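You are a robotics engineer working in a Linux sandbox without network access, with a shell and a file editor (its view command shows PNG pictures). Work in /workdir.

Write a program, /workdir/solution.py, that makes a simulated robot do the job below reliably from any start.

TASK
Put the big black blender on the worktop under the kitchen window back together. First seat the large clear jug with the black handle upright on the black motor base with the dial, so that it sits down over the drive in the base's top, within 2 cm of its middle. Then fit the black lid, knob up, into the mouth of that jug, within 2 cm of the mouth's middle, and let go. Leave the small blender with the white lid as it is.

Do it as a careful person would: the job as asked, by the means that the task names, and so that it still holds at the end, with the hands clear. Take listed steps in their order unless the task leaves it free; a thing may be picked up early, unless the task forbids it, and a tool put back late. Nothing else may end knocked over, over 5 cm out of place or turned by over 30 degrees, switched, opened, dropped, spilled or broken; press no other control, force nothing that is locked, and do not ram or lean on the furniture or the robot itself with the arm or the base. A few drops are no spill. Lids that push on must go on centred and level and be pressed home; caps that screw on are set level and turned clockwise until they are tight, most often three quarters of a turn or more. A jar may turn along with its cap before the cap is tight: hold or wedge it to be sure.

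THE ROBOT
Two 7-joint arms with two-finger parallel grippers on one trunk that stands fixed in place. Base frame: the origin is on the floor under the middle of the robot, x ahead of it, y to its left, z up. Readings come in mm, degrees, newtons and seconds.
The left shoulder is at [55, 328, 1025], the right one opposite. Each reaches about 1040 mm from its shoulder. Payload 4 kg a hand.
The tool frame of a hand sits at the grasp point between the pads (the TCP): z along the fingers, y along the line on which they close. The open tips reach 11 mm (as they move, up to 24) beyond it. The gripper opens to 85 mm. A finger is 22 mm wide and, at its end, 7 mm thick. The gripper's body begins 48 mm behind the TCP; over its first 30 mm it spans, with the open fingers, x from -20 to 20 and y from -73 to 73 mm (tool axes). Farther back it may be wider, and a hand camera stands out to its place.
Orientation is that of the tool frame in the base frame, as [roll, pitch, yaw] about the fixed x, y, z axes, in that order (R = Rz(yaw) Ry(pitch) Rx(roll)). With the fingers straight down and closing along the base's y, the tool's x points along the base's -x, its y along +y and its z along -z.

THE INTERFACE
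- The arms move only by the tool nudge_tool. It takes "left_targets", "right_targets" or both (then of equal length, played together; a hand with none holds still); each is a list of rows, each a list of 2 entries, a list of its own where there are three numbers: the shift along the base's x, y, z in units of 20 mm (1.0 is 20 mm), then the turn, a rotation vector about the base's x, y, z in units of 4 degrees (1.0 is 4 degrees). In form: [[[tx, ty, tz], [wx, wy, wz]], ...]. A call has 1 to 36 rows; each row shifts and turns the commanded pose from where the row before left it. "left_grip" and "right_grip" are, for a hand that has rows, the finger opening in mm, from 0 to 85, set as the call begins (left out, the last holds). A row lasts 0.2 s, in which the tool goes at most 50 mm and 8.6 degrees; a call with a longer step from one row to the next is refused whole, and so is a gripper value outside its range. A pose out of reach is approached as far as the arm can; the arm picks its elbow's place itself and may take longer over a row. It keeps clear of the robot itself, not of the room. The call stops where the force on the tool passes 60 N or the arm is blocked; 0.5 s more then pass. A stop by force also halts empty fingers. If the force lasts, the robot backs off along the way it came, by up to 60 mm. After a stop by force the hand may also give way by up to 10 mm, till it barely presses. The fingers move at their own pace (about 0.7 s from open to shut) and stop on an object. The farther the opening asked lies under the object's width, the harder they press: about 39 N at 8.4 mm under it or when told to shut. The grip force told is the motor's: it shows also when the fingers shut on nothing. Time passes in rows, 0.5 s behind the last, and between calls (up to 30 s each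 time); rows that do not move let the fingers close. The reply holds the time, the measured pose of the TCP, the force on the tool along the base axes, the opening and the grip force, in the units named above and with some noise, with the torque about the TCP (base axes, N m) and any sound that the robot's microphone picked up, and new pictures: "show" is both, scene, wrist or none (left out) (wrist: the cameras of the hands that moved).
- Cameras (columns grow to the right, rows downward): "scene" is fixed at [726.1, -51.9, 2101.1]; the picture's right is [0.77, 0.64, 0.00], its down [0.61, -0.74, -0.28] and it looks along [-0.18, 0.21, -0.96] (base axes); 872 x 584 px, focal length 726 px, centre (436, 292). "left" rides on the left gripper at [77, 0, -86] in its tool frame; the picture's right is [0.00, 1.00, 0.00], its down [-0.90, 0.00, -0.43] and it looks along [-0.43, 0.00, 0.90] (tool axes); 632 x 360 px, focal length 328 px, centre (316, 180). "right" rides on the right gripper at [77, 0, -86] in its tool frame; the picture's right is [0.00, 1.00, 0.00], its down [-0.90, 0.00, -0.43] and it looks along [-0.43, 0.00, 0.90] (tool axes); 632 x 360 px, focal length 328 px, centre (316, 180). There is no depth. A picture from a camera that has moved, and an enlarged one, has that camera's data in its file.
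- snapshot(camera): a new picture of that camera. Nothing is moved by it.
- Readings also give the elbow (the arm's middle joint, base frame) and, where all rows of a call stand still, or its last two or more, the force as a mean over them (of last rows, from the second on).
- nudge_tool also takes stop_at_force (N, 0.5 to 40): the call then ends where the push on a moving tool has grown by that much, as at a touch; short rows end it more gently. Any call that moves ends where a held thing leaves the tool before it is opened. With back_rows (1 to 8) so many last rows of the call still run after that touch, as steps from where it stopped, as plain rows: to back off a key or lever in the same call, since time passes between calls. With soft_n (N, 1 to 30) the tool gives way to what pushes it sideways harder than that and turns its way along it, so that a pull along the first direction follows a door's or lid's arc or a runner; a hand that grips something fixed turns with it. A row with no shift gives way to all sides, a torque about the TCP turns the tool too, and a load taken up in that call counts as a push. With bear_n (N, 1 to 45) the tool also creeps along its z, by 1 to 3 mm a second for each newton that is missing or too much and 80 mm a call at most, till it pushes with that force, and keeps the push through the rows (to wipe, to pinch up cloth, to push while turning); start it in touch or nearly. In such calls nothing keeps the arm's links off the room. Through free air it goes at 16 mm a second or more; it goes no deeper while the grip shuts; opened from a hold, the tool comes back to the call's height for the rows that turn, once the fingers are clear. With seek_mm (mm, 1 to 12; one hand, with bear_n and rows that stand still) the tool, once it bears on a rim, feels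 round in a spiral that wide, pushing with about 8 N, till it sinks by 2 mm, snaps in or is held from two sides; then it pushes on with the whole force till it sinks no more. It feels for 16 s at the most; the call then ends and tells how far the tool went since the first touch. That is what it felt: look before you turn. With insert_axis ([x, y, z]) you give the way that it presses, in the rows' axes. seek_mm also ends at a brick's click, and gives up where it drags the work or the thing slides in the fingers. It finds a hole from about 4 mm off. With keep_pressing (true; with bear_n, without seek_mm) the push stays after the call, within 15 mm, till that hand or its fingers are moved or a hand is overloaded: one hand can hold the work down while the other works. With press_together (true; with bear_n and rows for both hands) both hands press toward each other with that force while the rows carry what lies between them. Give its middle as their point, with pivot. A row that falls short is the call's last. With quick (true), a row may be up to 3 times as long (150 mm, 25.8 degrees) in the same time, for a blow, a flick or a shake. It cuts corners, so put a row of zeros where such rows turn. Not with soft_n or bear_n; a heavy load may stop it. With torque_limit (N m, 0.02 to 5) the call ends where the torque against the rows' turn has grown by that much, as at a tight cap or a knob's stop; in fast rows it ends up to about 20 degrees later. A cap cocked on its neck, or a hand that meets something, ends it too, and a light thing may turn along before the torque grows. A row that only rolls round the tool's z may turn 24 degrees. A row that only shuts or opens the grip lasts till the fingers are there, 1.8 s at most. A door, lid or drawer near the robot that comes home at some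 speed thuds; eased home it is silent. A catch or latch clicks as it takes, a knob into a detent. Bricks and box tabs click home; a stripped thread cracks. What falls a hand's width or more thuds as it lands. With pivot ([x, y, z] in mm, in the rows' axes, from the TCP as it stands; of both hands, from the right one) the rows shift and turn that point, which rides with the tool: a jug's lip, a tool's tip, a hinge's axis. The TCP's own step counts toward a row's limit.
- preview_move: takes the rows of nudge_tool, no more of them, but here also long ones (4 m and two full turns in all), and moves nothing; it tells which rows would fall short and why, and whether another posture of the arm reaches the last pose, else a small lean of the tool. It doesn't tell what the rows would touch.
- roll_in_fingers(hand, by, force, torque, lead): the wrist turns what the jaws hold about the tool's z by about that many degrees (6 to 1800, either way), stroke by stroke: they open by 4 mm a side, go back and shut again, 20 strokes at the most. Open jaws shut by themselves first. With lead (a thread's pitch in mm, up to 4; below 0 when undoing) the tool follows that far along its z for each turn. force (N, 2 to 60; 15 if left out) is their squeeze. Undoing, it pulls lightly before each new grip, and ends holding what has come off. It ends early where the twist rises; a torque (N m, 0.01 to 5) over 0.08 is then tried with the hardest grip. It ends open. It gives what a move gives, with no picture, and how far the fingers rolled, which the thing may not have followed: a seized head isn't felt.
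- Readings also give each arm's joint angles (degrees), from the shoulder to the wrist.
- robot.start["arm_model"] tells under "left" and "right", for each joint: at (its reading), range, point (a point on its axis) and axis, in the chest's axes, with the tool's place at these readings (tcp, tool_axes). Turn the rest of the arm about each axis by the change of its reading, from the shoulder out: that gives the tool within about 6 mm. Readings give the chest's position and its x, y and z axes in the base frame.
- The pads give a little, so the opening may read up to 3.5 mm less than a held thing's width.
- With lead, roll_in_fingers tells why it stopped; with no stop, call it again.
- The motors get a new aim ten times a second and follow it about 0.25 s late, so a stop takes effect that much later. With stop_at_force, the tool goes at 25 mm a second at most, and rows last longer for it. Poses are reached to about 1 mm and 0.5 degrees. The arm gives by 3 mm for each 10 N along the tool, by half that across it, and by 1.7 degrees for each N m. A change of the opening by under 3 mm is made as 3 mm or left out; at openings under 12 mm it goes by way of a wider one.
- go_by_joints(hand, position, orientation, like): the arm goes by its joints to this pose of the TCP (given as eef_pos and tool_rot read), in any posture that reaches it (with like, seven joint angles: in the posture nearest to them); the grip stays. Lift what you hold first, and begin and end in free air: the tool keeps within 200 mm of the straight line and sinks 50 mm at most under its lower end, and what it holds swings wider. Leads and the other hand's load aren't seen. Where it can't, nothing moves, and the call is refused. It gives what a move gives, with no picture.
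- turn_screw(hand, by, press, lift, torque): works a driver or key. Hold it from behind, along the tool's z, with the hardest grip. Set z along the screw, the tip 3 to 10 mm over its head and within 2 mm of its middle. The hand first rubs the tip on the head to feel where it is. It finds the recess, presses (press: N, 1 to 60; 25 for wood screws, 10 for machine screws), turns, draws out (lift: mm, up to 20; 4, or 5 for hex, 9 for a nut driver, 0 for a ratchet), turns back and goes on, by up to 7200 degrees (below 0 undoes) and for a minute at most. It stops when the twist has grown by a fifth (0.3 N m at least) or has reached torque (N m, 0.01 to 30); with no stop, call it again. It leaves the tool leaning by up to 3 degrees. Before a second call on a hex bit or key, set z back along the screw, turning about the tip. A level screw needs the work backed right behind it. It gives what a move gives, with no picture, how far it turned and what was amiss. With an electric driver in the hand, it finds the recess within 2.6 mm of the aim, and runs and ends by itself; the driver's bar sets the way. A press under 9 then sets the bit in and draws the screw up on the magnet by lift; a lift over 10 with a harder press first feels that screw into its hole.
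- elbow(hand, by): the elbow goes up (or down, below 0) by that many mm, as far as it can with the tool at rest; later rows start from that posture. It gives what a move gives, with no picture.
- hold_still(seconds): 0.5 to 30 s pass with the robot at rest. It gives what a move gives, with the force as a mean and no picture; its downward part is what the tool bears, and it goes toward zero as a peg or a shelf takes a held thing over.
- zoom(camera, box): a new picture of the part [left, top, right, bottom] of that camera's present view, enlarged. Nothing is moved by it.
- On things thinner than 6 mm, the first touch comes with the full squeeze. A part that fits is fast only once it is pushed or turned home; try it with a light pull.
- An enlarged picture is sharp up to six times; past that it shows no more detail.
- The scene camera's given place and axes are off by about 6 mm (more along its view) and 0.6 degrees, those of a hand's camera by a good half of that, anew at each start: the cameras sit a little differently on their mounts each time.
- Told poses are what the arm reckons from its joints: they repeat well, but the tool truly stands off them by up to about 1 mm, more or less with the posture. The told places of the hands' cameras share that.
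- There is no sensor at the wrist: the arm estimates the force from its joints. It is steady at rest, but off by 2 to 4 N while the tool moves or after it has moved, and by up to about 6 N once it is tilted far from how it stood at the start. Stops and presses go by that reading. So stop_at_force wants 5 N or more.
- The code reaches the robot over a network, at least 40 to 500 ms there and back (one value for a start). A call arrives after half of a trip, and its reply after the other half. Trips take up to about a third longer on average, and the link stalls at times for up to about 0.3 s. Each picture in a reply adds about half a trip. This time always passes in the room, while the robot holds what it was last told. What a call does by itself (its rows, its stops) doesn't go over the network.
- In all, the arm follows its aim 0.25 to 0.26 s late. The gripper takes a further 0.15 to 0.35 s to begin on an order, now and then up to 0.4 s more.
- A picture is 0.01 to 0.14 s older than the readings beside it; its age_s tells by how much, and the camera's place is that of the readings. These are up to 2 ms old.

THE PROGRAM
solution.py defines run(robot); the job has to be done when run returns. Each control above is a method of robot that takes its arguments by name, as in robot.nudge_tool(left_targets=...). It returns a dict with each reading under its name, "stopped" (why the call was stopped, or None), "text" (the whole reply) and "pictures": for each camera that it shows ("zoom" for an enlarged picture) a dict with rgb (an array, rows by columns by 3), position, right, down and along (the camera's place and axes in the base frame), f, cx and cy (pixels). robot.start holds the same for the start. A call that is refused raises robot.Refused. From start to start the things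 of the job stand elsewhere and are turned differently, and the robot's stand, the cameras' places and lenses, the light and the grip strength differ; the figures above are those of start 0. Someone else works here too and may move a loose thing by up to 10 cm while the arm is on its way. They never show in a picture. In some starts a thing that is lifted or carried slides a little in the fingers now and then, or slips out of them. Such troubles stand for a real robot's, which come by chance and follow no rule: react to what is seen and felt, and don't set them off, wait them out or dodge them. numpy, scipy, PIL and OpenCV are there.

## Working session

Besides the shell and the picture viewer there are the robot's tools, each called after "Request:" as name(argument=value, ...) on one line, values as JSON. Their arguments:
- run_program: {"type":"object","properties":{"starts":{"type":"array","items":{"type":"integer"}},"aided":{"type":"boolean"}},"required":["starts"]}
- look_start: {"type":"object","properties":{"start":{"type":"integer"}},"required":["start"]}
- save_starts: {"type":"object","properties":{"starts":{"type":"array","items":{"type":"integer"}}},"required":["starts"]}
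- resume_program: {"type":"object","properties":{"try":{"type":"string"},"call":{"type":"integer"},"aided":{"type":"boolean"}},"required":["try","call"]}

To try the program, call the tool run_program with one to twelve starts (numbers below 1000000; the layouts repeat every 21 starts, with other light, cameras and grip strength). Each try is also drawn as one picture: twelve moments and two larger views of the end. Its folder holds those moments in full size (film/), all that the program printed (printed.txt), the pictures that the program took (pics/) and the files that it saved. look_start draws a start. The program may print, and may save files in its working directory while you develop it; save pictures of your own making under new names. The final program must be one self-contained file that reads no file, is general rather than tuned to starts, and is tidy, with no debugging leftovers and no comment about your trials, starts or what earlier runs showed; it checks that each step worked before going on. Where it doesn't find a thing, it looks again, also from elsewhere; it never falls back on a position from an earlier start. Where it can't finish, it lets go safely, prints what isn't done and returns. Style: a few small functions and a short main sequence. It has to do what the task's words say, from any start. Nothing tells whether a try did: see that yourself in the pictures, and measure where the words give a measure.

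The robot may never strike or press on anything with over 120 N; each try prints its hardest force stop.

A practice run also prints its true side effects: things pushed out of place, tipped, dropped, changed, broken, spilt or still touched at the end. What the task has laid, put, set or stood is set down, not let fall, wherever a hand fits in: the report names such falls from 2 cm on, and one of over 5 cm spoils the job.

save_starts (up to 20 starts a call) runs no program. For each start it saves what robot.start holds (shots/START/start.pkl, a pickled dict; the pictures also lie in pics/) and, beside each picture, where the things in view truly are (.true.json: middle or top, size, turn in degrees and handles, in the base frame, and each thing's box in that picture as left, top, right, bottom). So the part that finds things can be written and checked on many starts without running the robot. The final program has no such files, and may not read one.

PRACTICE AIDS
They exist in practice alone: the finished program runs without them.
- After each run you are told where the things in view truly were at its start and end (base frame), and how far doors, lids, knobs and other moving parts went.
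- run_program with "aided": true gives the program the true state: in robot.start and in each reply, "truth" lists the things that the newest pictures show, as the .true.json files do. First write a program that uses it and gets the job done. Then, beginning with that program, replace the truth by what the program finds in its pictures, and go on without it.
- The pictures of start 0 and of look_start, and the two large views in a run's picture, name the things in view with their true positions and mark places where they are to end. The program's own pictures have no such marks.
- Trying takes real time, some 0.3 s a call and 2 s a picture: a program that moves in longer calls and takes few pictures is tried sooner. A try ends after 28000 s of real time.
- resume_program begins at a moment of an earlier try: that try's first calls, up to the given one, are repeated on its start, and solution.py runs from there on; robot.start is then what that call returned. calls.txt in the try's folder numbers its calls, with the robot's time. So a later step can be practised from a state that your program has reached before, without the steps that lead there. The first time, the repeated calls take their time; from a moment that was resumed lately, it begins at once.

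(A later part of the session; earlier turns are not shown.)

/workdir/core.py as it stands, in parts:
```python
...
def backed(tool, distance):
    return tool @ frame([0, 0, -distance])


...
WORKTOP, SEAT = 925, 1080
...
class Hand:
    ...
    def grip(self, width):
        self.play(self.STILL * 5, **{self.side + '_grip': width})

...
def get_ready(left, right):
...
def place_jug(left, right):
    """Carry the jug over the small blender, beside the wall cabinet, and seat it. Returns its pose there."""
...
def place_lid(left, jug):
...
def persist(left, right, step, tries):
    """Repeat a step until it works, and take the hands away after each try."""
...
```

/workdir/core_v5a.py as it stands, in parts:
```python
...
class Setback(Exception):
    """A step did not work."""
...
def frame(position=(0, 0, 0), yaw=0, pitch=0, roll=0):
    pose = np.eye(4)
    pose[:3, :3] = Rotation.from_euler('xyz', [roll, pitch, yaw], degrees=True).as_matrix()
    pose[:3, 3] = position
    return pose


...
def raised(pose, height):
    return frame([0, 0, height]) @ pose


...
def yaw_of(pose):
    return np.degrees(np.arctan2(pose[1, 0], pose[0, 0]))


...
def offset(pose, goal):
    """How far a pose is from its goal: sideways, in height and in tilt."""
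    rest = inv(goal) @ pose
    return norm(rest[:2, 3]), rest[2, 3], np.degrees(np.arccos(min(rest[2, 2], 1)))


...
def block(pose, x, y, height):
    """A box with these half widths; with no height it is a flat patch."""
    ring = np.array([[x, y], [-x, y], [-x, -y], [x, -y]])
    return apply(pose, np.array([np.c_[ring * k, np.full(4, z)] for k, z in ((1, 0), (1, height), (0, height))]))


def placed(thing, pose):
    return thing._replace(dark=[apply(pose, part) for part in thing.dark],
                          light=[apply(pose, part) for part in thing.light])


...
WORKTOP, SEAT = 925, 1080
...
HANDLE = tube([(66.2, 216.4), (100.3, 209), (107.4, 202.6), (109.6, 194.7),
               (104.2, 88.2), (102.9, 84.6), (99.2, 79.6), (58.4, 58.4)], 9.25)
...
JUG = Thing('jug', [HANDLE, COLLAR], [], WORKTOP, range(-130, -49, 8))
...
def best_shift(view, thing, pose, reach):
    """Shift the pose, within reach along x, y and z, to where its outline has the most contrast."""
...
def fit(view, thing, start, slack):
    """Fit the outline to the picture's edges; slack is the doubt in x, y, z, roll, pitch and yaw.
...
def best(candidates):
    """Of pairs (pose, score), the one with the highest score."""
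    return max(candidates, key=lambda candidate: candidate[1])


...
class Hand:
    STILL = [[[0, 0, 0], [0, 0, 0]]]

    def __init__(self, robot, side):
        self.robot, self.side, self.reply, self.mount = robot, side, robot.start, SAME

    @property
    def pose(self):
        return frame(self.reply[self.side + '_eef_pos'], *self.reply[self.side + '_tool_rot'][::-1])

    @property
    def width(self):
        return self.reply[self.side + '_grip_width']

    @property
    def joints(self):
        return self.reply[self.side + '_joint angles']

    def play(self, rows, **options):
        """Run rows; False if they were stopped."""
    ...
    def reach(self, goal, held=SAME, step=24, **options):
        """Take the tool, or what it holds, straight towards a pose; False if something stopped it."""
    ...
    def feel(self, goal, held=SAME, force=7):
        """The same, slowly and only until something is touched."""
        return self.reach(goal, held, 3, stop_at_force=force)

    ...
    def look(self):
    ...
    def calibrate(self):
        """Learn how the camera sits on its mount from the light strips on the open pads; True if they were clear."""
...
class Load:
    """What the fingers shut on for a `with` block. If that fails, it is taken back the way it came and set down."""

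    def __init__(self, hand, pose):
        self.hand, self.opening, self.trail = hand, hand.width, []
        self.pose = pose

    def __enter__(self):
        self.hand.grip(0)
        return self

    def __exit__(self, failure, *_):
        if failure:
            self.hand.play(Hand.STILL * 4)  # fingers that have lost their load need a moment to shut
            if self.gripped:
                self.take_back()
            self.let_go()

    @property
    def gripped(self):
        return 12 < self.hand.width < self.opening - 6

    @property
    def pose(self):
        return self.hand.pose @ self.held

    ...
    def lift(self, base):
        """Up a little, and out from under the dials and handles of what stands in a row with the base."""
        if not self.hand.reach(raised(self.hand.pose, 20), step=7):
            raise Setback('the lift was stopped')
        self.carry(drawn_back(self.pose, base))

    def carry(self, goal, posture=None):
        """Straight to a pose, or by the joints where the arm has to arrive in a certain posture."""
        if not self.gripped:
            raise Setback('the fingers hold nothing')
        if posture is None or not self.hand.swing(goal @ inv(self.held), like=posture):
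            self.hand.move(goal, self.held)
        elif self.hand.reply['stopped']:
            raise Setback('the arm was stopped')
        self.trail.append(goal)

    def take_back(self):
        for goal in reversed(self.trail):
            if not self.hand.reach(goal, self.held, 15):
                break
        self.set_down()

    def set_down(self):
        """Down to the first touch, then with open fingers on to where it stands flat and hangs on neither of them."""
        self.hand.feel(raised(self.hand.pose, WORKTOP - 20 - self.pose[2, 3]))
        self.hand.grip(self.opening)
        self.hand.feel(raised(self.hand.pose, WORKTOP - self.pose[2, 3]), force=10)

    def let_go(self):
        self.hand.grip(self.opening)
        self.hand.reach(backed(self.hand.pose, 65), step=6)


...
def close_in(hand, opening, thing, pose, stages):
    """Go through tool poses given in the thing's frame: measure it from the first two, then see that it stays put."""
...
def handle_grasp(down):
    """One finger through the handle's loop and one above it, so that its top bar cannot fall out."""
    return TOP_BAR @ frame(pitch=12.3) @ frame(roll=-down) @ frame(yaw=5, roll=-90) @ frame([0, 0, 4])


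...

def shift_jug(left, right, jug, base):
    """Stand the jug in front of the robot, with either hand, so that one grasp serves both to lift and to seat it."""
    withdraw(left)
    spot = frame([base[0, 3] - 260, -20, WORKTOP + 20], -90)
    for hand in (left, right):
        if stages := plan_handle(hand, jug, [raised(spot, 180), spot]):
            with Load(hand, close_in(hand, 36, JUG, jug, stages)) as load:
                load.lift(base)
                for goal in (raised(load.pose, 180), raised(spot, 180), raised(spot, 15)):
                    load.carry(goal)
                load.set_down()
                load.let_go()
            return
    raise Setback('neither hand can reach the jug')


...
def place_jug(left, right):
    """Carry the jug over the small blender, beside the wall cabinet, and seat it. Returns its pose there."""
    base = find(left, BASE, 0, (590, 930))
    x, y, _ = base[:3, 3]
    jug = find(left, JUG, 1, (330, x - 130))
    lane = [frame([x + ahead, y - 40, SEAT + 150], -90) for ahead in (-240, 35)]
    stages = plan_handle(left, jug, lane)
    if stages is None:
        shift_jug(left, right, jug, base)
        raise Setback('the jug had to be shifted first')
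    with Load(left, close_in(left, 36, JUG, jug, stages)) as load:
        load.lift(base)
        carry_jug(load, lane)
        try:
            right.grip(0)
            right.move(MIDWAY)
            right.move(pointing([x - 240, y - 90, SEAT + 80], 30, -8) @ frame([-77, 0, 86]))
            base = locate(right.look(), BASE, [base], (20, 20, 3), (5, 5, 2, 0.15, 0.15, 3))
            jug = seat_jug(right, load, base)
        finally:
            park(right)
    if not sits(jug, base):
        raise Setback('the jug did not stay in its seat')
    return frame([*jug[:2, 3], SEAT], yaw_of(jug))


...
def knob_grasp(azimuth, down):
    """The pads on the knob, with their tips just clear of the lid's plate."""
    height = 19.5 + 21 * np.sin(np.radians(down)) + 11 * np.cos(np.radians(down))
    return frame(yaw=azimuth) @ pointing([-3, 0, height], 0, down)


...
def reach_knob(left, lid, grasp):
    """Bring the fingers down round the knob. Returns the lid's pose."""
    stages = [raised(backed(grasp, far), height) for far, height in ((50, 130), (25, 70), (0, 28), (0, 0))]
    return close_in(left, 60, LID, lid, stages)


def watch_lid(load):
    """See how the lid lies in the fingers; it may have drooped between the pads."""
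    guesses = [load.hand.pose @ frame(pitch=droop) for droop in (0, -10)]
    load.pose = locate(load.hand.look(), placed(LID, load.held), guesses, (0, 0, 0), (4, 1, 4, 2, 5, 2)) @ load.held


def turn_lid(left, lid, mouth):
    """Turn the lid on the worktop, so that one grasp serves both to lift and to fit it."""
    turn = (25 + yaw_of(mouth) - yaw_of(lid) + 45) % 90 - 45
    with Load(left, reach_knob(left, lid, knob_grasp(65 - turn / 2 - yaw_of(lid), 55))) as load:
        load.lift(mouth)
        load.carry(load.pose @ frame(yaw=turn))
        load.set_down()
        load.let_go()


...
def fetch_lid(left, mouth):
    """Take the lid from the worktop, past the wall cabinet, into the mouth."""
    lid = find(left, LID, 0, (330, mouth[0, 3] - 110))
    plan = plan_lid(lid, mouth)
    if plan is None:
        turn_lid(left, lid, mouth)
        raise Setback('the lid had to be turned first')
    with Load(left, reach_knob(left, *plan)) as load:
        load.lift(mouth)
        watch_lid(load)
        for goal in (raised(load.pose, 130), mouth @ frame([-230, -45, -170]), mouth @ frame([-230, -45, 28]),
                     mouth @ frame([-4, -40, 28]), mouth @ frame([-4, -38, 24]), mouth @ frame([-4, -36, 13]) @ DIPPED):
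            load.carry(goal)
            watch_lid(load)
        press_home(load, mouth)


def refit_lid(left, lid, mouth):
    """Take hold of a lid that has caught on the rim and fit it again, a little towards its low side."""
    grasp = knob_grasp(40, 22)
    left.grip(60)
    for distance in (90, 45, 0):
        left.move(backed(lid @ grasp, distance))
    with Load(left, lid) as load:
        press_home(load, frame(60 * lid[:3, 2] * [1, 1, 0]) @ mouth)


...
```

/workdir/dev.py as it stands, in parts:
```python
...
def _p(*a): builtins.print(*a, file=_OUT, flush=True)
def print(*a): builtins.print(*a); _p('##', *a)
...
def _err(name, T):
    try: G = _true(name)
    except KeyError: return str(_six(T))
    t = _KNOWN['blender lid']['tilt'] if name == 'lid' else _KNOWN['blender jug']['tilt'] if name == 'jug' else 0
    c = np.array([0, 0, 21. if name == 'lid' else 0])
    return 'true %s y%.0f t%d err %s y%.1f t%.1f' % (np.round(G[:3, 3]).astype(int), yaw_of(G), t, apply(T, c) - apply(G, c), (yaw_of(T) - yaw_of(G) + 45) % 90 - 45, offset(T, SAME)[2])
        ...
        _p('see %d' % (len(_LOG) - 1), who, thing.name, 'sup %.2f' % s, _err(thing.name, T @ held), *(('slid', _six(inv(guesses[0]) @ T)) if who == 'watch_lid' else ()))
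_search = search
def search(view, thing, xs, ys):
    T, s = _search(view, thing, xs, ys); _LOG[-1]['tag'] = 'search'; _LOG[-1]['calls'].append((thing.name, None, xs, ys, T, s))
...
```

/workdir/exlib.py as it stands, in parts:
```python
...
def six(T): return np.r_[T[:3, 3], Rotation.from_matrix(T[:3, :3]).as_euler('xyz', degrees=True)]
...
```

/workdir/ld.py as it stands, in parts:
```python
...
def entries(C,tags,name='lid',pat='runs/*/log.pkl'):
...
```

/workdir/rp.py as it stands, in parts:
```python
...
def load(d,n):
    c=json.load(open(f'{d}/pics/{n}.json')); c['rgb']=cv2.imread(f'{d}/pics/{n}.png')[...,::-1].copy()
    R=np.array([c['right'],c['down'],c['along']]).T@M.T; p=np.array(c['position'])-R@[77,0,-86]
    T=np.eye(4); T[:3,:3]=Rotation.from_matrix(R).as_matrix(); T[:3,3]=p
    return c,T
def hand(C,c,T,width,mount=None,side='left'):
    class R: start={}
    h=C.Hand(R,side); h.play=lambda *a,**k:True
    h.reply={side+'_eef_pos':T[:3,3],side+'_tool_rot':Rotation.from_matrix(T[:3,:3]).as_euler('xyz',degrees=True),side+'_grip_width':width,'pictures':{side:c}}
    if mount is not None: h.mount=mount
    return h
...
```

View /workdir/v_139.png

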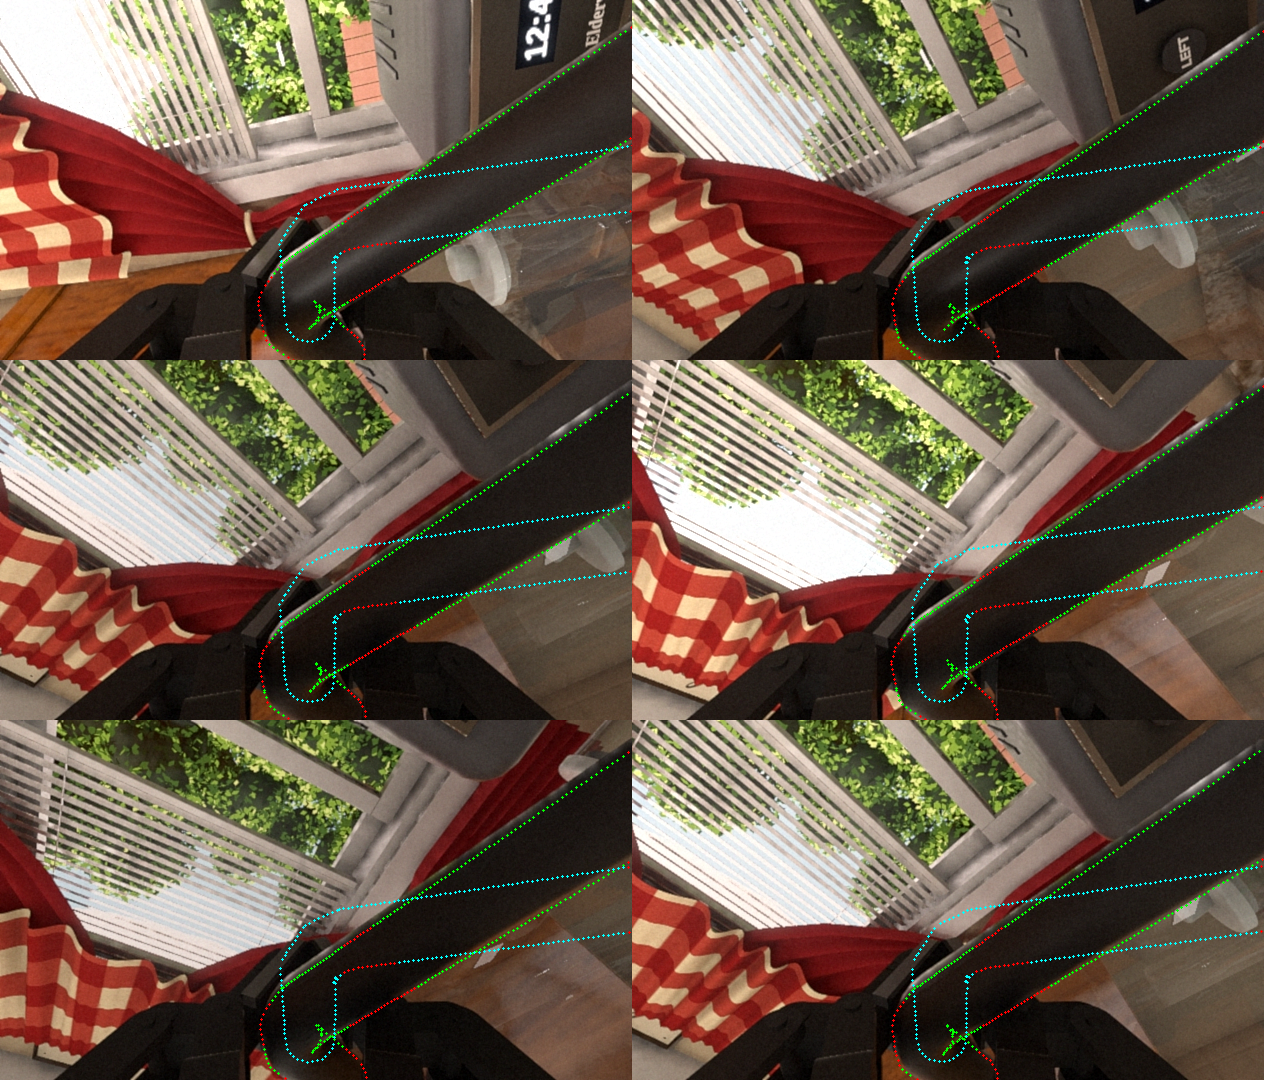

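```bash
cd /workdir && python3 - <<'EOF'
s=open('core_v5a.py').read()
def rep(a,b,n=1):
    global s
    assert s.count(a)==n,(a,s.count(a))
    s=s.replace(a,b)
rep('''    @property
    def joints(self):''','''    @property
    def holding(self):
        return self.width > 12 and self.reply[self.side + '_gripper_force'] > 5

    @property
    def joints(self):''')
rep('''    """What the fingers shut on for a `with` block. If that fails, it is taken back the way it came and set down."""

    def __init__(self, hand, pose):
        self.hand, self.opening, self.trail = hand, hand.width, []
        self.pose = pose
''','''    """What the fingers shut on for a `with` block. If that fails, it is taken back the way it came and set down.

    After each leg of the way, watch(load) sees how it lies in the fingers.
    """

    def __init__(self, hand, pose, watch):
        self.hand, self.watch, self.opening, self.trail = hand, watch, hand.width, []
        self.held = self.held_at_first = inv(hand.pose) @ pose
''')
rep('''            if self.gripped:
                self.take_back()
            self.let_go()

    @property
    def gripped(self):
        return 12 < self.hand.width < self.opening - 6
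''','''            if self.hand.holding:
                self.take_back()
            self.let_go()
''')
rep('''        if not self.hand.reach(raised(self.hand.pose, 20), step=7):
''','''        if self.hand.width > self.opening - 6:
            raise Setback('the fingers did not shut')
        if not self.hand.reach(raised(self.hand.pose, 20), step=7):
''')
rep('''        if not self.gripped:
''','''        if not self.hand.holding:
''')
rep('''        self.trail.append(goal)

    def take_back(self):
''','''        self.trail.append(goal)
        self.watch(self)

    def take_back(self):
        with suppress(Setback):
            self.watch(self)
''')
rep('''        self.hand.feel(raised(self.hand.pose, WORKTOP - 20 - self.pose[2, 3]))
''','''        self.hand.feel(raised(self.hand.pose, WORKTOP - 20 - self.pose[2, 3]))
        self.opening = min(85, max(self.opening, self.hand.width + 16))
''')
rep('''def shift_jug(left, right, jug, base):''','''def watch_handle(load):
    """See with the carrying hand's camera whether the jug has tipped between the pads by more than can be allowed."""
    view, tool = load.hand.look(), load.hand.pose
    handle = placed(JUG._replace(dark=[HANDLE]), load.held_at_first)
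    guess, _ = best(best_shift(view, handle, tool @ frame([-sag / 2, 0, -sag / 3], -sag, sag / 3), (6, 6, 3))
                    for sag in range(0, 43, 3))
    seen, support = fit(view, handle, guess, (4, 1, 4, 2, 3, 4))
    if support > 0.4 and offset(seen @ load.held_at_first, tool @ load.held_at_first)[2] > 12:
        load.pose = seen @ load.held_at_first
        raise Setback('the jug has tipped in the fingers')


def shift_jug(left, right, jug, base):''')
rep('with Load(hand, close_in(hand, 36, JUG, jug, stages)) as load:','with Load(hand, close_in(hand, 36, JUG, jug, stages), watch_handle) as load:')
rep('with Load(left, close_in(left, 36, JUG, jug, stages)) as load:','with Load(left, close_in(left, 36, JUG, jug, stages), watch_handle) as load:')
rep('''    with Load(left, reach_knob(left, lid, knob_grasp(65 - turn / 2 - yaw_of(lid), 55))) as load:''','''    with Load(left, reach_knob(left, lid, knob_grasp(65 - turn / 2 - yaw_of(lid), 55)), watch_lid) as load:''')
rep('''    with Load(left, reach_knob(left, *plan)) as load:
        load.lift(mouth)
        watch_lid(load)
''','''    with Load(left, reach_knob(left, *plan), watch_lid) as load:
        load.lift(mouth)
''')
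rep('''            load.carry(goal)
            watch_lid(load)
''','''            load.carry(goal)
''')
rep('with Load(left, lid) as load:','with Load(left, lid, watch_lid) as load:')
open('core_v5b.py','w').write(s)
EOF
cat > t47.py <<'EOF'
import core_v5b as C, rp, ld, pickle, numpy as np, cv2, time
from numpy.linalg import inv
def measure(view,tool,held):
    handle = C.placed(C.JUG._replace(dark=[C.HANDLE]), held)
    L=[C.best_shift(view, handle, tool @ C.frame([-sag / 2, 0, -sag / 3], -sag, sag / 3), (6, 6, 3)) for sag in range(0, 43, 3)]
    guess, con = C.best(L)
    seen, support = C.fit(view, handle, guess, (4, 1, 4, 2, 3, 4))
    return seen@held,support,con,C.offset(seen@held,tool@held)[2],np.array([l[1] for l in L])
if __name__=='__main__':
    h=rp.hand(C,*rp.load('runs/051_start139','002_left'),85); h.calibrate(); mount=h.mount
    held0=inv(C.handle_grasp(0))
    for s in pickle.load(open('runs/054_start139/shots.pkl','rb')):
        v=rp.hand(C,s['view'],s['tool'],s['width'],mount).look(); t0=time.time()
        J,sup,con,tilt,L=measure(v,s['tool'],held0); print(s['tag'],'sup %.2f con %.2f tilt %.1f'%(sup,con,tilt),'err',rp.six(inv(s['jug'])@J),'%.1fs'%(time.time()-t0),np.int32(L*100))
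    R=[]
    for d,i,e,call in ld.entries(C,('close_in',),'jug'):
        bar=(inv(e['tool'])@call[4]@C.TOP_BAR)[:3,3]
        if np.linalg.norm(bar)>9: continue
        c,v=ld.view(C,e); J,sup,con,tilt,L=measure(v,e['tool'],inv(e['tool'])@call[4]); R.append([sup,con,tilt])
        if tilt>3 or sup<0.55: print(d,i,'sup %.2f con %.2f tilt %.1f'%(sup,con,tilt),np.int32(L*100))
    np.set_printoptions(precision=2); print(len(R),np.percentile(R,[0,10,50,90,100],axis=0).T)
EOF
time python3 -W ignore t47.py
```

```text
sag sup 0.84 con 0.08 tilt 31.3 err [ 3.8 -4.2 -2.3 -0.8 -1.   0.7] 0.9s [2 2 2 2 2 2 2 2 3 4 6 7 4 3 2]
roll15 sup 0.84 con 0.08 tilt 31.3 err [ 4.4 -2.2 -2.  -0.9 -1.  -0.4] 0.8s [2 2 2 2 2 2 3 3 3 5 8 7 4 3 2]
roll30 sup 0.83 con 0.09 tilt 31.4 err [ 5.3 -0.7 -2.2 -0.8 -1.3 -1. ] 0.8s [2 2 2 2 2 2 3 3 4 5 7 9 5 3 3]
roll40 sup 0.83 con 0.10 tilt 31.6 err [ 5.7 -3.3 -2.5 -0.9 -1.6 -0. ] 0.7s [2 2 2 2 2 3 3 3 4 5 7 9 5 4 3]
roll50 sup 0.75 con 0.11 tilt 31.8 err [ 6.5 -3.7 -2.4 -1.1 -1.7  0.4] 0.8s [ 2  2  2  2  2  3  3  3  4  5  7 10  5  4  3]
roll30 sup 0.85 con 0.10 tilt 31.4 err [ 5.1 -2.2 -2.2 -1.2 -1.2 -0.6] 0.7s [ 2  2  2  2  2  2  3  3  4  5  7 10  5  4  3]
roll0 sup 0.84 con 0.10 tilt 31.2 err [ 4.3  7.6 -0.6 -0.8 -1.3 -5.7] 0.7s [2 2 2 2 2 2 2 2 3 3 5 9 4 3 2]
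022_start8 15 sup 0.80 con 0.09 tilt 6.4 [9 7 5 4 2 2 2 1 1 1 1 1 1 1 1]
64 [[0.77 0.81 0.86 0.91 0.95]
 [0.09 0.13 0.14 0.15 0.2 ]
 [0.04 0.17 0.64 1.41 6.39]]
real	1m10.481s
user	1m8.302s
sys	0m10.582s
```

```bash
cd /workdir && cp core_v5b.py core.py && python3 -W ignore - <<'EOF'
import core as C, rp
h=rp.hand(C,*rp.load('runs/051_start139','002_left'),85); h.calibrate()
open('ex23.py','w').write('''

def _job(robot):
    left, right = Hand(robot, 'left'), Hand(robot, 'right')
    left.mount = np.array(%s); right.calibrate()
    def first():
        with Load(left, left.pose @ inv(handle_grasp(0)), watch_handle) as load:
            load.opening = 36; load.trail = [raised(load.pose, -180), load.pose]
            load.watch(load)
    steps = [first]
    def step(): return steps.pop()() if steps else place_jug(left, right)
    jug = persist(left, right, step, 6)
    persist(left, right, lambda: place_lid(left, jug), 12)
_run = _job
'''%h.mount.round(5).tolist())
d=open('dev.py').read()
if '_wh' not in d:
    d=d.replace("_search = search\n","""_wh = watch_handle
def watch_handle(load):
    _STATE['fits'] = []; tool = load.hand.pose
    try: _wh(load)
    finally:
        T, s = _STATE['fits'][-1]; J = T @ load.held_at_first; _LOG[-1]['tag'] = 'watch_handle'; _LOG[-1]['calls'].append(('jug', tool @ load.held_at_first, None, None, J, s))
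        _p('hand %d' % (len(_LOG) - 1), 'sup %.2f' % s, 'tip %.1f' % offset(J, tool @ load.held_at_first)[2], 'w%.0f' % load.hand.width, 'G%.0f' % load.hand.reply[load.hand.side + '_gripper_force'], _err('jug', J))
_search = search
""")
    open('dev.py','w').write(d)
EOF
cat core.py dev.py ex23.py > solution.py; python3 -c "import solution"; rm -f out.txt
```

```text
(no output)
```

Request:
resume_program(try="051_start139", call=32, aided=true)

```text
start 139: the program crashed; ended at 100 s after 14 calls; force stops 0; side effects: blender jug tipped; blender jug was dropped, not set down; picture: runs/055_start139/film.png
truly, at the start (base frame, mm): blender jug middle [546.0, 125.0, 1043.0], turned -90.0 degrees; jug blender base top [780.0, 425.0, 1080.0], turned -90.0 degrees; blender lid middle [545.0, 467.0, 946.0], turned -36.0 degrees; jug blender jug mouth top [546.0, 152.0, 1152.0], turned -90.0 degrees; dishwasher tablet middle [351.0, 572.0, 937.0], turned 1.0 degrees; jug blender paddle middle [546.0, 152.0, 943.0], turned to 0.0 degrees (shut 0.0, open 360.0); dishwasher tablet dish middle [368.0, 586.0, 935.0], turned 0.0 degrees; jug blender speed dial middle [678.0, 425.0, 985.0], turned to 0.0 degrees (shut 0.0, open 120.0); cup lid middle [710.0, 250.0, 1213.0], turned -90.0 degrees; personal blender middle [710.0, 250.0, 1004.0], turned -90.0 degrees; air fryer heat dial middle [657.0, -45.0, 1189.0], turned to 0.0 degrees (shut 0.0, open 210.0); strawberry middle [576.0, 644.0, 944.0], turned -88.0 degrees; strawberry middle [617.0, 643.0, 944.0], turned -93.0 degrees; jug blender middle [780.0, 425.0, 1006.0], turned -90.0 degrees; paper towel roll middle [720.0, -600.0, 1073.0], turned -90.0 degrees; strawberry dish middle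 [600.0, 660.0, 936.0], turned -90.0 degrees
truly, at the end (base frame, mm): blender jug middle [20.0, 375.0, 94.0], turned -158.0 degrees; jug blender base top [780.0, 425.0, 1080.0], turned -90.0 degrees; blender lid middle [545.0, 467.0, 946.0], turned -36.0 degrees; jug blender jug mouth top [118.0, 428.0, 72.0], turned -158.0 degrees; cup lid middle [710.0, 250.0, 1213.0], turned -90.0 degrees; dishwasher tablet middle [351.0, 572.0, 937.0], turned 1.0 degrees
truly, parts that move: jug blender paddle turns from 0 (shut) to 360 (open) degrees: 0 at the start, 0 to 1.2 on the way, 1.2 at the end; jug blender speed dial turns from 0 (shut) to 120 (open) degrees: 0 at the start, 0 to 0 on the way, 0 at the end; air fryer heat dial turns from 0 (shut) to 210 (open) degrees: 0 at the start, 0 to 0 on the way, 0 at the end; air fryer left start button slides from 0 (shut) to 2 (open) mm: -0 at the start, -0 to -0 on the way, -0 at the end; air fryer right start button slides from 0 (shut) to 2 (open) mm: -0 at the start, -0 to -0 on the way, -0 at the end; personal blender paddle turns from 0 (shut) to 360 (open) degrees: 0 at the start, 0 to 0 on the way, 0 at the end; air fryer left basket slides from 0 (shut) to 200 (open) mm: 0 at the start, 0 to 0 on the way, 0 at the end; personal blender mix button slides from 0 (shut) to 2 (open) mm: -0 at the start, -0 to -0 on the way, -0 at the end
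Traceback (most recent call last):
  File "solution.py", line 821, in run
    try: _run(robot)
         ~~~~^^^^^^^
  File "solution.py", line 835, in _job
    persist(left, right, lambda: place_lid(left, jug), 12)
    ~~~~~~~^^^^^^^^^^^^^^^^^^^^^^^^^^^^^^^^^^^^^^^^^^^^^^^
  File "solution.py", line 719, in persist
    return step()
  File "solution.py", line 835, in <lambda>
    persist(left, right, lambda: place_lid(left, jug), 12)
                                 ~~~~~~~~~^^^^^^^^^^^
  File "solution.py", line 703, in place_lid
    mouth, lid = look_at_mouth(left, jug)
                 ~~~~~~~~~~~~~^^^^^^^^^^^
  File "solution.py", line 694, in look_at_mouth
    left.move(jug @ MOUTH @ pointing([-150, -110, 63], 36, 22))
              ~~~~^~~~~~~
ValueError: matmul: Input operand 0 does not have enough dimensions (has 0, gufunc core with signature (n?,k),(k,m?)->(n?,m?) requires 1)
```

```bash
cd /workdir && cut -c1-200 runs/055_start139/out.txt
```

```text
calib [ 2.9  1.  -4.2  0.   0.2  0.1] sup 0.84
hand 1 sup 0.91 tip 2.2 w20 G38 true [ 548  143 1121] y-90 t3 err [ 3.1 -0.4 -1.1] y-1.8 t2.6
m 81 l withdraw [ 505   61 1334] [ -63  -11 -115  106   95   57  -13] E [   9  261 1437] F [ 3 -3 -6] w20 
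m 86 l withdraw [ 330  380 1330] [ -96   46 -173  102   62   97  -52] E [   9  631 1315] F [ 1 -2 -7] w84 
m 95 l withdraw [ 330  380 1330] [  3 -40  10 102   0  60   8] E [-209  351 1348] F [ 2 -1  0] w85 
m 96 r park [ 280 -480 1280] [  6 -52  30 113  -2  53  28] E [-268 -371 1286] F [-4  2  0] w85 
m 96 r park [ 280 -480 1280] [  6 -52  30 113  -2  53  28] E [-268 -371 1286] F [-4  2  1] w85 
m 97 l withdraw [ 330  380 1330] [  3 -40  10 102   0  60   8] E [-209  351 1348] F [ 2 -1  0] w85 
m 98 l withdraw [ 330  380 1330] [  3 -40  10 102   0  60   8] E [-209  351 1348] F [ 2 -1  0] w85 
m 99 r park [ 280 -480 1280] [  5 -52  30 113  -2  53  28] E [-266 -367 1288] F [-2  2  1] w85 
m 100 r park [ 280 -480 1280] [  6 -52  30 113  -2  53  28] E [-266 -367 1288] F [-2  2  1] w85 
```

```bash
cd /workdir && python3 - <<'EOF'
s=open('ex23.py').read()
s=s.replace("            load.watch(load)\n","            load.watch(load)\n            raise Setback('test: nothing had tipped')\n")
s=s.replace("    left.mount =","    print('at start: width', left.width, 'clock', left.reply['clock'])\n    left.mount =")
s=s.replace("    persist(left, right, lambda: place_lid(left, jug), 12)\n","")
open('ex23.py','w').write(s)
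EOF
cat core.py dev.py ex23.py > solution.py; head -34 runs/055_start139/calls.txt | tail -6
```

```text
29 68.5 s nudge_tool
30 69.7 s nudge_tool
31 70.5 s nudge_tool
32 72.8 s nudge_tool
33 74.4 s nudge_tool
34 75.2 s nudge_tool
```

Request:
resume_program(try="054_start139", call=32, aided=true)

```text
start 139: the program ran to its end; ended at 265 s after 89 calls; force stops 0; side effects: none; picture: runs/056_start139/film.png
truly, at the start (base frame, mm): blender jug middle [546.0, 125.0, 1043.0], turned -90.0 degrees; jug blender base top [780.0, 425.0, 1080.0], turned -90.0 degrees; blender lid middle [545.0, 467.0, 946.0], turned -36.0 degrees; jug blender jug mouth top [546.0, 152.0, 1152.0], turned -90.0 degrees; dishwasher tablet middle [351.0, 572.0, 937.0], turned 1.0 degrees; jug blender paddle middle [546.0, 152.0, 943.0], turned to 0.0 degrees (shut 0.0, open 360.0); dishwasher tablet dish middle [368.0, 586.0, 935.0], turned 0.0 degrees; jug blender speed dial middle [678.0, 425.0, 985.0], turned to 0.0 degrees (shut 0.0, open 120.0); cup lid middle [710.0, 250.0, 1213.0], turned -90.0 degrees; personal blender middle [710.0, 250.0, 1004.0], turned -90.0 degrees; air fryer heat dial middle [657.0, -45.0, 1189.0], turned to 0.0 degrees (shut 0.0, open 210.0); strawberry middle [576.0, 644.0, 944.0], turned -88.0 degrees; strawberry middle [617.0, 643.0, 944.0], turned -93.0 degrees; jug blender middle [780.0, 425.0, 1006.0], turned -90.0 degrees; paper towel roll middle [720.0, -600.0, 1073.0], turned -90.0 degrees; strawberry dish middle [600.0, 660.0, 936.0], turned -90.0 degrees
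truly, at the end (base frame, mm): blender jug middle [776.0, 401.0, 1198.0], turned -92.0 degrees; jug blender base top [780.0, 425.0, 1080.0], turned -90.0 degrees; blender lid middle [545.0, 467.0, 946.0], turned -36.0 degrees; jug blender jug mouth top [776.0, 429.0, 1307.0], turned -92.0 degrees; cup lid middle [710.0, 250.0, 1213.0], turned -90.0 degrees; dishwasher tablet middle [351.0, 572.0, 937.0], turned 1.0 degrees
truly, parts that move: jug blender paddle turns from 0 (shut) to 360 (open) degrees: 0 at the start, 0 to 0.6 on the way, 0.2 at the end; jug blender speed dial turns from 0 (shut) to 120 (open) degrees: 0 at the start, 0 to 0 on the way, 0 at the end; air fryer heat dial turns from 0 (shut) to 210 (open) degrees: 0 at the start, 0 to 0 on the way, 0 at the end; air fryer left start button slides from 0 (shut) to 2 (open) mm: -0 at the start, -0 to -0 on the way, -0 at the end; air fryer right start button slides from 0 (shut) to 2 (open) mm: -0 at the start, -0 to -0 on the way, -0 at the end; personal blender paddle turns from 0 (shut) to 360 (open) degrees: 0 at the start, 0 to 0 on the way, 0 at the end; air fryer left basket slides from 0 (shut) to 200 (open) mm: 0 at the start, 0 to 0 on the way, 0 at the end; personal blender mix button slides from 0 (shut) to 2 (open) mm: -0 at the start, -0 to -0 on the way, -0 at the end
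at start: width 19.6 clock 72.8
Trying again: test: nothing had tipped.
```

```bash
cd /workdir && grep "^hand\|##" runs/056_start139/out.txt | cut -c1-200; python3 -W ignore - <<'EOF'
s=open('ex23.py').read(); mount=s.split('left.mount = ')[1].split('; right')[0]
open('ex24.py','w').write('''

def _job(robot):
    left, right = Hand(robot, 'left'), Hand(robot, 'right')
    left.mount = %s; right.calibrate()
    def first():
        left.reach(backed(left.pose, -10) @ frame([5, 0, 0]), step=5)
        with Load(left, left.pose @ inv(handle_grasp(0)), watch_handle) as load:
            print('shut', left.width)
            load.lift(frame([780, 425, SEAT])); load.carry(raised(load.pose, 180))
            raise Setback('test: nothing had tipped')
    steps = [first]
    def step(): return steps.pop()() if steps else place_jug(left, right)
    jug = persist(left, right, step, 6)
_run = _job
'''%mount)
EOF
cat core.py dev.py ex24.py > solution.py
```

```text
## at start: width 19.6 clock 72.8
hand 1 sup 0.87 tip 2.6 w20 G38 true [ 547  141 1121] y-91 t3 err [ 6.4 -0.7 -1.2] y-2.7 t2.9
hand 2 sup 0.87 tip 2.6 w20 G38 true [ 547  141 1121] y-91 t3 err [ 5.8 -0.7 -1.3] y-2.3 t2.9
## Trying again: test: nothing had tipped.
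hand 12 sup 0.90 tip 1.7 w19 G39 true [549 200 942] y-98 t2 err [ 3.2  0.3 -0.1] y-1.1 t1.9
hand 13 sup 0.91 tip 2.6 w19 G38 true [ 550  201 1123] y-98 t3 err [9.5 0.  0.6] y-3.2 t2.9
hand 14 sup 0.95 tip 3.2 w19 G40 true [ 539  377 1227] y-90 t2 err [-4.5 -3.5 -1.4] y-0.0 t3.2
hand 15 sup 0.86 tip 4.5 w20 G37 true [ 817  370 1227] y-93 t3 err [-7.8 -5.7 -2.4] y0.6 t4.3
hand 16 sup 0.96 tip 2.9 w20 G38 true [ 817  370 1115] y-93 t3 err [ 0.3 -2.  -1.8] y-0.9 t3.3
hand 19 sup 0.95 tip 3.1 w20 G37 true [ 803  391 1099] y-89 t0 err [ 0.1 -2.5 -2.2] y-0.6 t0.4
hand 21 sup 0.98 tip 2.9 w20 G37 true [ 779  424 1097] y-86 t1 err [ 2.5 -0.2 -1.6] y-1.8 t1.3
```

Request:
resume_program(try="051_start139", call=28, aided=true)

```text
start 139: the program ran to its end; ended at 293 s after 104 calls; force stops 0; side effects: none; picture: runs/057_start139/film.png
truly, at the start (base frame, mm): blender jug middle [546.0, 125.0, 1043.0], turned -90.0 degrees; jug blender base top [780.0, 425.0, 1080.0], turned -90.0 degrees; blender lid middle [545.0, 467.0, 946.0], turned -36.0 degrees; jug blender jug mouth top [546.0, 152.0, 1152.0], turned -90.0 degrees; dishwasher tablet middle [351.0, 572.0, 937.0], turned 1.0 degrees; jug blender paddle middle [546.0, 152.0, 943.0], turned to 0.0 degrees (shut 0.0, open 360.0); dishwasher tablet dish middle [368.0, 586.0, 935.0], turned 0.0 degrees; jug blender speed dial middle [678.0, 425.0, 985.0], turned to 0.0 degrees (shut 0.0, open 120.0); cup lid middle [710.0, 250.0, 1213.0], turned -90.0 degrees; personal blender middle [710.0, 250.0, 1004.0], turned -90.0 degrees; air fryer heat dial middle [657.0, -45.0, 1189.0], turned to 0.0 degrees (shut 0.0, open 210.0); strawberry middle [576.0, 644.0, 944.0], turned -88.0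 degrees; strawberry middle [617.0, 643.0, 944.0], turned -93.0 degrees; jug blender middle [780.0, 425.0, 1006.0], turned -90.0 degrees; paper towel roll middle [720.0, -600.0, 1073.0], turned -90.0 degrees; strawberry dish middle [600.0, 660.0, 936.0], turned -90.0 degrees
truly, at the end (base frame, mm): blender jug middle [781.0, 399.0, 1198.0], turned -90.0 degrees; jug blender base top [780.0, 425.0, 1080.0], turned -90.0 degrees; blender lid middle [545.0, 467.0, 946.0], turned -36.0 degrees; jug blender jug mouth top [781.0, 426.0, 1307.0], turned -90.0 degrees; cup lid middle [710.0, 250.0, 1213.0], turned -90.0 degrees; dishwasher tablet middle [351.0, 572.0, 937.0], turned 1.0 degrees; dishwasher tablet dish middle [368.0, 586.0, 935.0], turned 0.0 degrees
truly, parts that move: jug blender paddle turns from 0 (shut) to 360 (open) degrees: 0 at the start, -0.3 to 0 on the way, -0.3 at the end; jug blender speed dial turns from 0 (shut) to 120 (open) degrees: 0 at the start, 0 to 0 on the way, 0 at the end; air fryer heat dial turns from 0 (shut) to 210 (open) degrees: 0 at the start, 0 to 0 on the way, 0 at the end; air fryer right basket slides from 0 (shut) to 200 (open) mm: 0 at the start, 0 to 0 on the way, 0 at the end; air fryer left basket slides from 0 (shut) to 200 (open) mm: 0 at the start, 0 to 0 on the way, 0 at the end; kitchen top drawer slides from 0 (shut) to 390 (open) mm: 0 at the start, 0 to 0 on the way, 0 at the end; air fryer left start button slides from 0 (shut) to 2 (open) mm: -0 at the start, -0 to -0 on the way, -0 at the end; personal blender mix button slides from 0 (shut) to 2 (open) mm: -0 at the start, -0 to -0 on the way, -0 at the end
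shut 25.6
Trying again: the jug has tipped in the fingers.
Trying again: the jug is not where it was expected.
```

```bash
cd /workdir && sed 's/\] \[.*\] E \[[^]]*\]/]/' runs/057_start139/out.txt | head -42 | cut -c1-170
```

```text
calib [ 3.   1.  -4.3  0.   0.2  0.1] sup 0.84
m 70 l first [ 560   61 1134] F [-2 -1 -1] w36 
## shut 25.6
m 74 l lift [ 560   60 1155] F [ 0  0 -8] w25 
hand 1 sup 0.84 tip 2.9 w25 G28 true [544 137 941] y-89 t3 err [ 5.6 -0.9 -1.8] y-2.7 t3.1
m 79 l first [ 560   61 1334] F [ 0 -2 -2] w21 
hand 2 sup 0.91 tip 13.4 w21 G30 true [ 559  104 1111] y-94 t14 err [-4.3 -5.6 -2.5] y0.5 t14.3
hand 3 sup 0.89 tip 13.4 w21 G30 true [ 559  104 1111] y-94 t14 err [-4.5 -5.  -2.3] y0.8 t14.2
m 86 l take_back [ 583   60 1332] F [-2 -2 -2] w21 
m 89 l take_back [ 582   60 1154] F [-1 -2  0] w21 
m 92 l set_down [ 583   60 1134] F [ 3 -1  0] w21 STOP stopped in row 11 (left hand): the force on the tool changed by as much as was asked; the 
m 95 l set_down [ 582   60 1134] F [ 2 -3 -2] w37 
m 100 l let_go [ 518   51 1136] F [ 2  0 -1] w37 
## Trying again: the jug has tipped in the fingers.
m 102 l withdraw [ 474   45 1138] F [ 1 -1  0] w37 
m 104 l withdraw [ 474   46 1300] F [ 0 -1 -2] w37 
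m 108 l withdraw [ 330  380 1330] F [ 3 -2 -2] w85 
m 118 l withdraw [ 330  380 1330] F [ 0 -1 -1] w85 
m 118 r park [ 280 -480 1280] F [-3  2  1] w85 
m 119 r park [ 280 -480 1280] F [-3  2  1] w85 
m 120 l find [ 330  380 1330] F [ 0 -2 -1] w85 
see 4 search motor base sup 0.82 true [ 780  425 1080] y-90 t0 err [-2.5 -1.2 -0.1] y0.3 t0.0
m 125 l find [ 341  130 1320] F [1 1 0] w85 
see 5 search jug sup 0.84 true [562 152 925] y-92 t0 err [-3.1 -1.2 -0. ] y0.8 t0.0
m 134 l close_in [ 413   39 1248] F [ 0  0 -2] w37 
see 6 close_in jug sup 0.88 true [562 152 925] y-92 t0 err [-2.1 -1.6 -0.1] y0.7 t0.1
m 136 l close_in [ 436   48 1198] F [ 0 -2  0] w37 
see 7 close_in jug sup 0.26 true [560 214 925] y-92 t0 err [ -0.9 -57.2  -0.1] y2.8 t0.1
## Trying again: the jug is not where it was expected.
m 139 l withdraw [ 393   40 1211] F [ 2  0 -1] w37 
m 140 l withdraw [ 393   42 1300] F [ 0 -2 -2] w37 
m 144 l withdraw [ 330  380 1331] F [ 1 -2 -1] w85 
m 145 l withdraw [ 330  380 1330] F [ 0 -2  0] w85 
m 146 r park [ 280 -480 1280] F [-2  1 -1] w85 
m 147 r park [ 280 -480 1280] F [-2  1 -2] w85 
m 148 l find [ 330  381 1330] F [ 1 -3  0] w85 
see 8 search motor base sup 0.86 true [ 780  425 1080] y-90 t0 err [-2.7 -1.5 -0.1] y0.4 t0.0
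m 152 l find [ 340  130 1320] F [ 1  0 -2] w85 
see 9 search jug sup 0.88 true [560 214 925] y-92 t0 err [-2.1 -0.5 -0. ] y1.1 t0.0
m 161 l close_in [ 413  100 1249] F [-1 -1 -2] w36 
see 10 close_in jug sup 0.84 true [560 214 925] y-92 t0 err [-1.3 -1.2 -0.1] y0.5 t0.1
m 163 l close_in [ 434  110 1199] F [-1 -1 -1] w36 
```

```bash
cd /workdir && cat > ex25.py <<'EOF'


# fixture: loosen the fingers for a moment after the n-th leg of the jug's way, once for each n
_AT = [2, 3, 5]
_watch = watch_handle
def watch_handle(load):
    if _AT and len(load.trail) == _AT[0] and not hasattr(load, 'done'):
        load.done = _AT.pop(0); load.hand.grip(33); load.hand.grip(0); print('loosened after leg', load.done, 'width', load.hand.width)
    _watch(load)
def _job(robot):
    left, right = Hand(robot, 'left'), Hand(robot, 'right')
    get_ready(left, right)
    persist(left, right, lambda: place_jug(left, right), 7)
_run = _job
EOF
cat core.py dev.py ex25.py > solution.py
```

```text
(no output)
```

Request:
run_program(starts=[13,5], aided=true)

```text
start 13: the program ran to its end; ended at 569 s after 262 calls; force stops 0; side effects: none; picture: runs/058_start13/film.png
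truly, at the start (base frame, mm): blender jug middle [546.0, 125.0, 1043.0], turned -90.0 degrees; jug blender base top [780.0, 425.0, 1080.0], turned -90.0 degrees; blender lid middle [545.0, 467.0, 946.0], turned -36.0 degrees; jug blender jug mouth top [546.0, 152.0, 1152.0], turned -90.0 degrees; dishwasher tablet middle [351.0, 572.0, 937.0], turned 1.0 degrees; jug blender paddle middle [546.0, 152.0, 943.0], turned to 0.0 degrees (shut 0.0, open 360.0); dishwasher tablet dish middle [368.0, 586.0, 935.0], turned 0.0 degrees; personal blender mix button middle [658.0, 250.0, 1000.0], slid to -0.0 (shut 0.0, open 2.0); blender cup middle [710.0, 250.0, 1138.0], turned -90.0 degrees; jug blender speed dial middle [678.0, 425.0, 985.0], turned to 0.0 degrees (shut 0.0, open 120.0); personal blender paddle middle [710.0, 250.0, 1093.0], turned to 0.0 degrees (shut 0.0, open 360.0); cup lid middle [710.0, 250.0, 1213.0], turned -90.0 degrees; personal blender middle [710.0, 250.0, 1004.0], turned -90.0 degrees; air fryer left start button middle [664.0, 80.0, 1189.0], slid to -0.0 (shut 0.0, open 2.0); air fryer heat dial middle [657.0, -45.0, 1189.0], turned to 0.0 degrees (shut 0.0, open 210.0); strawberry middle [576.0, 644.0, 944.0], turned -88.0 degrees
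truly, at the end (base frame, mm): blender jug middle [776.0, 401.0, 1198.0], turned -92.0 degrees; jug blender base top [780.0, 425.0, 1080.0], turned -90.0 degrees; blender lid middle [545.0, 467.0, 946.0], turned -36.0 degrees; jug blender jug mouth top [777.0, 429.0, 1307.0], turned -92.0 degrees; cup lid middle [710.0, 250.0, 1213.0], turned -90.0 degrees; dishwasher tablet middle [351.0, 572.0, 937.0], turned 1.0 degrees
truly, parts that move: jug blender paddle turns from 0 (shut) to 360 (open) degrees: 0 at the start, 0 to 11 on the way, 9.8 at the end; personal blender mix button slides from 0 (shut) to 2 (open) mm: -0 at the start, -0 to -0 on the way, -0 at the end; jug blender speed dial turns from 0 (shut) to 120 (open) degrees: 0 at the start, 0 to 0 on the way, 0 at the end; personal blender paddle turns from 0 (shut) to 360 (open) degrees: 0 at the start, 0 to 0 on the way, 0 at the end; air fryer left start button slides from 0 (shut) to 2 (open) mm: -0 at the start, -0 to -0 on the way, -0 at the end; air fryer heat dial turns from 0 (shut) to 210 (open) degrees: 0 at the start, 0 to 0 on the way, 0 at the end; air fryer right basket slides from 0 (shut) to 200 (open) mm: 0 at the start, 0 to 0 on the way, 0 at the end; air fryer left basket slides from 0 (shut) to 200 (open) mm: 0 at the start, 0 to 0 on the way, 0 at the end
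loosened after leg 2 width 28.0
Trying again: the jug has tipped in the fingers.
Trying again: the jug has tipped in the fingers.
loosened after leg 3 width 28.4
Trying again: the jug has tipped in the fingers.
loosened after leg 5 width 24.8
Trying again: the jug has tipped in the fingers.

start 5: the program ran to its end; ended at 603 s after 233 calls; force stops 0; side effects: none; picture: runs/058_start5/film.png
truly, at the start (base frame, mm): blender jug middle [548.0, -105.0, 1043.0], turned -90.0 degrees; jug blender base top [830.0, 425.0, 1080.0], turned -90.0 degrees; blender lid middle [566.0, 333.0, 946.0], turned -68.0 degrees; jug blender jug mouth top [548.0, -78.0, 1152.0], turned -90.0 degrees; dishwasher tablet middle [401.0, 572.0, 937.0], turned 1.0 degrees; dishwasher tablet dish middle [418.0, 586.0, 935.0], turned 0.0 degrees; jug blender paddle middle [548.0, -78.0, 943.0], turned to 0.0 degrees (shut 0.0, open 360.0); air fryer right start button middle [714.0, -170.0, 1189.0], slid to -0.0 (shut 0.0, open 2.0); jug blender speed dial middle [728.0, 425.0, 985.0], turned to 0.0 degrees (shut 0.0, open 120.0); blender cup middle [760.0, 250.0, 1138.0], turned -90.0 degrees; cup lid middle [760.0, 250.0, 1213.0], turned -90.0 degrees; personal blender middle [760.0, 250.0, 1004.0], turned -90.0 degrees; strawberry middle [626.0, 644.0, 944.0], turned -88.0 degrees; air fryer heat dial middle [707.0, -45.0, 1189.0], turned to 0.0 degrees (shut 0.0, open 210.0)
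truly, at the end (base frame, mm): blender jug middle [825.0, 401.0, 1198.0], turned -93.0 degrees; blender lid middle [566.0, 333.0, 946.0], turned -68.0 degrees; jug blender jug mouth top [827.0, 429.0, 1307.0], turned -93.0 degrees; dishwasher tablet middle [401.0, 572.0, 937.0], turned 1.0 degrees
truly, parts that move: jug blender paddle turns from 0 (shut) to 360 (open) degrees: 0 at the start, 0 to 2.8 on the way, 2.5 at the end; air fryer right start button slides from 0 (shut) to 2 (open) mm: -0 at the start, -0 to -0 on the way, -0 at the end; jug blender speed dial turns from 0 (shut) to 120 (open) degrees: 0 at the start, 0 to 0 on the way, 0 at the end; air fryer heat dial turns from 0 (shut) to 210 (open) degrees: 0 at the start, 0 to 0 on the way, 0 at the end; air fryer left start button slides from 0 (shut) to 2 (open) mm: -0 at the start, -0 to -0 on the way, -0 at the end; air fryer right basket slides from 0 (shut) to 200 (open) mm: 0 at the start, 0 to 0 on the way, 0 at the end; air fryer left basket slides from 0 (shut) to 200 (open) mm: 0 at the start, 0 to 0 on the way, 0 at the end; kitchen top drawer slides from 0 (shut) to 390 (open) mm: 0 at the start, 0 to 0 on the way, 0 at the end
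loosened after leg 2 width 31.2
Trying again: the jug has tipped in the fingers.
Trying again: the jug is not where it was expected.
loosened after leg 3 width 30.8
Trying again: the jug has tipped in the fingers.
loosened after leg 5 width 26.9
Trying again: the jug has tipped in the fingers.
```

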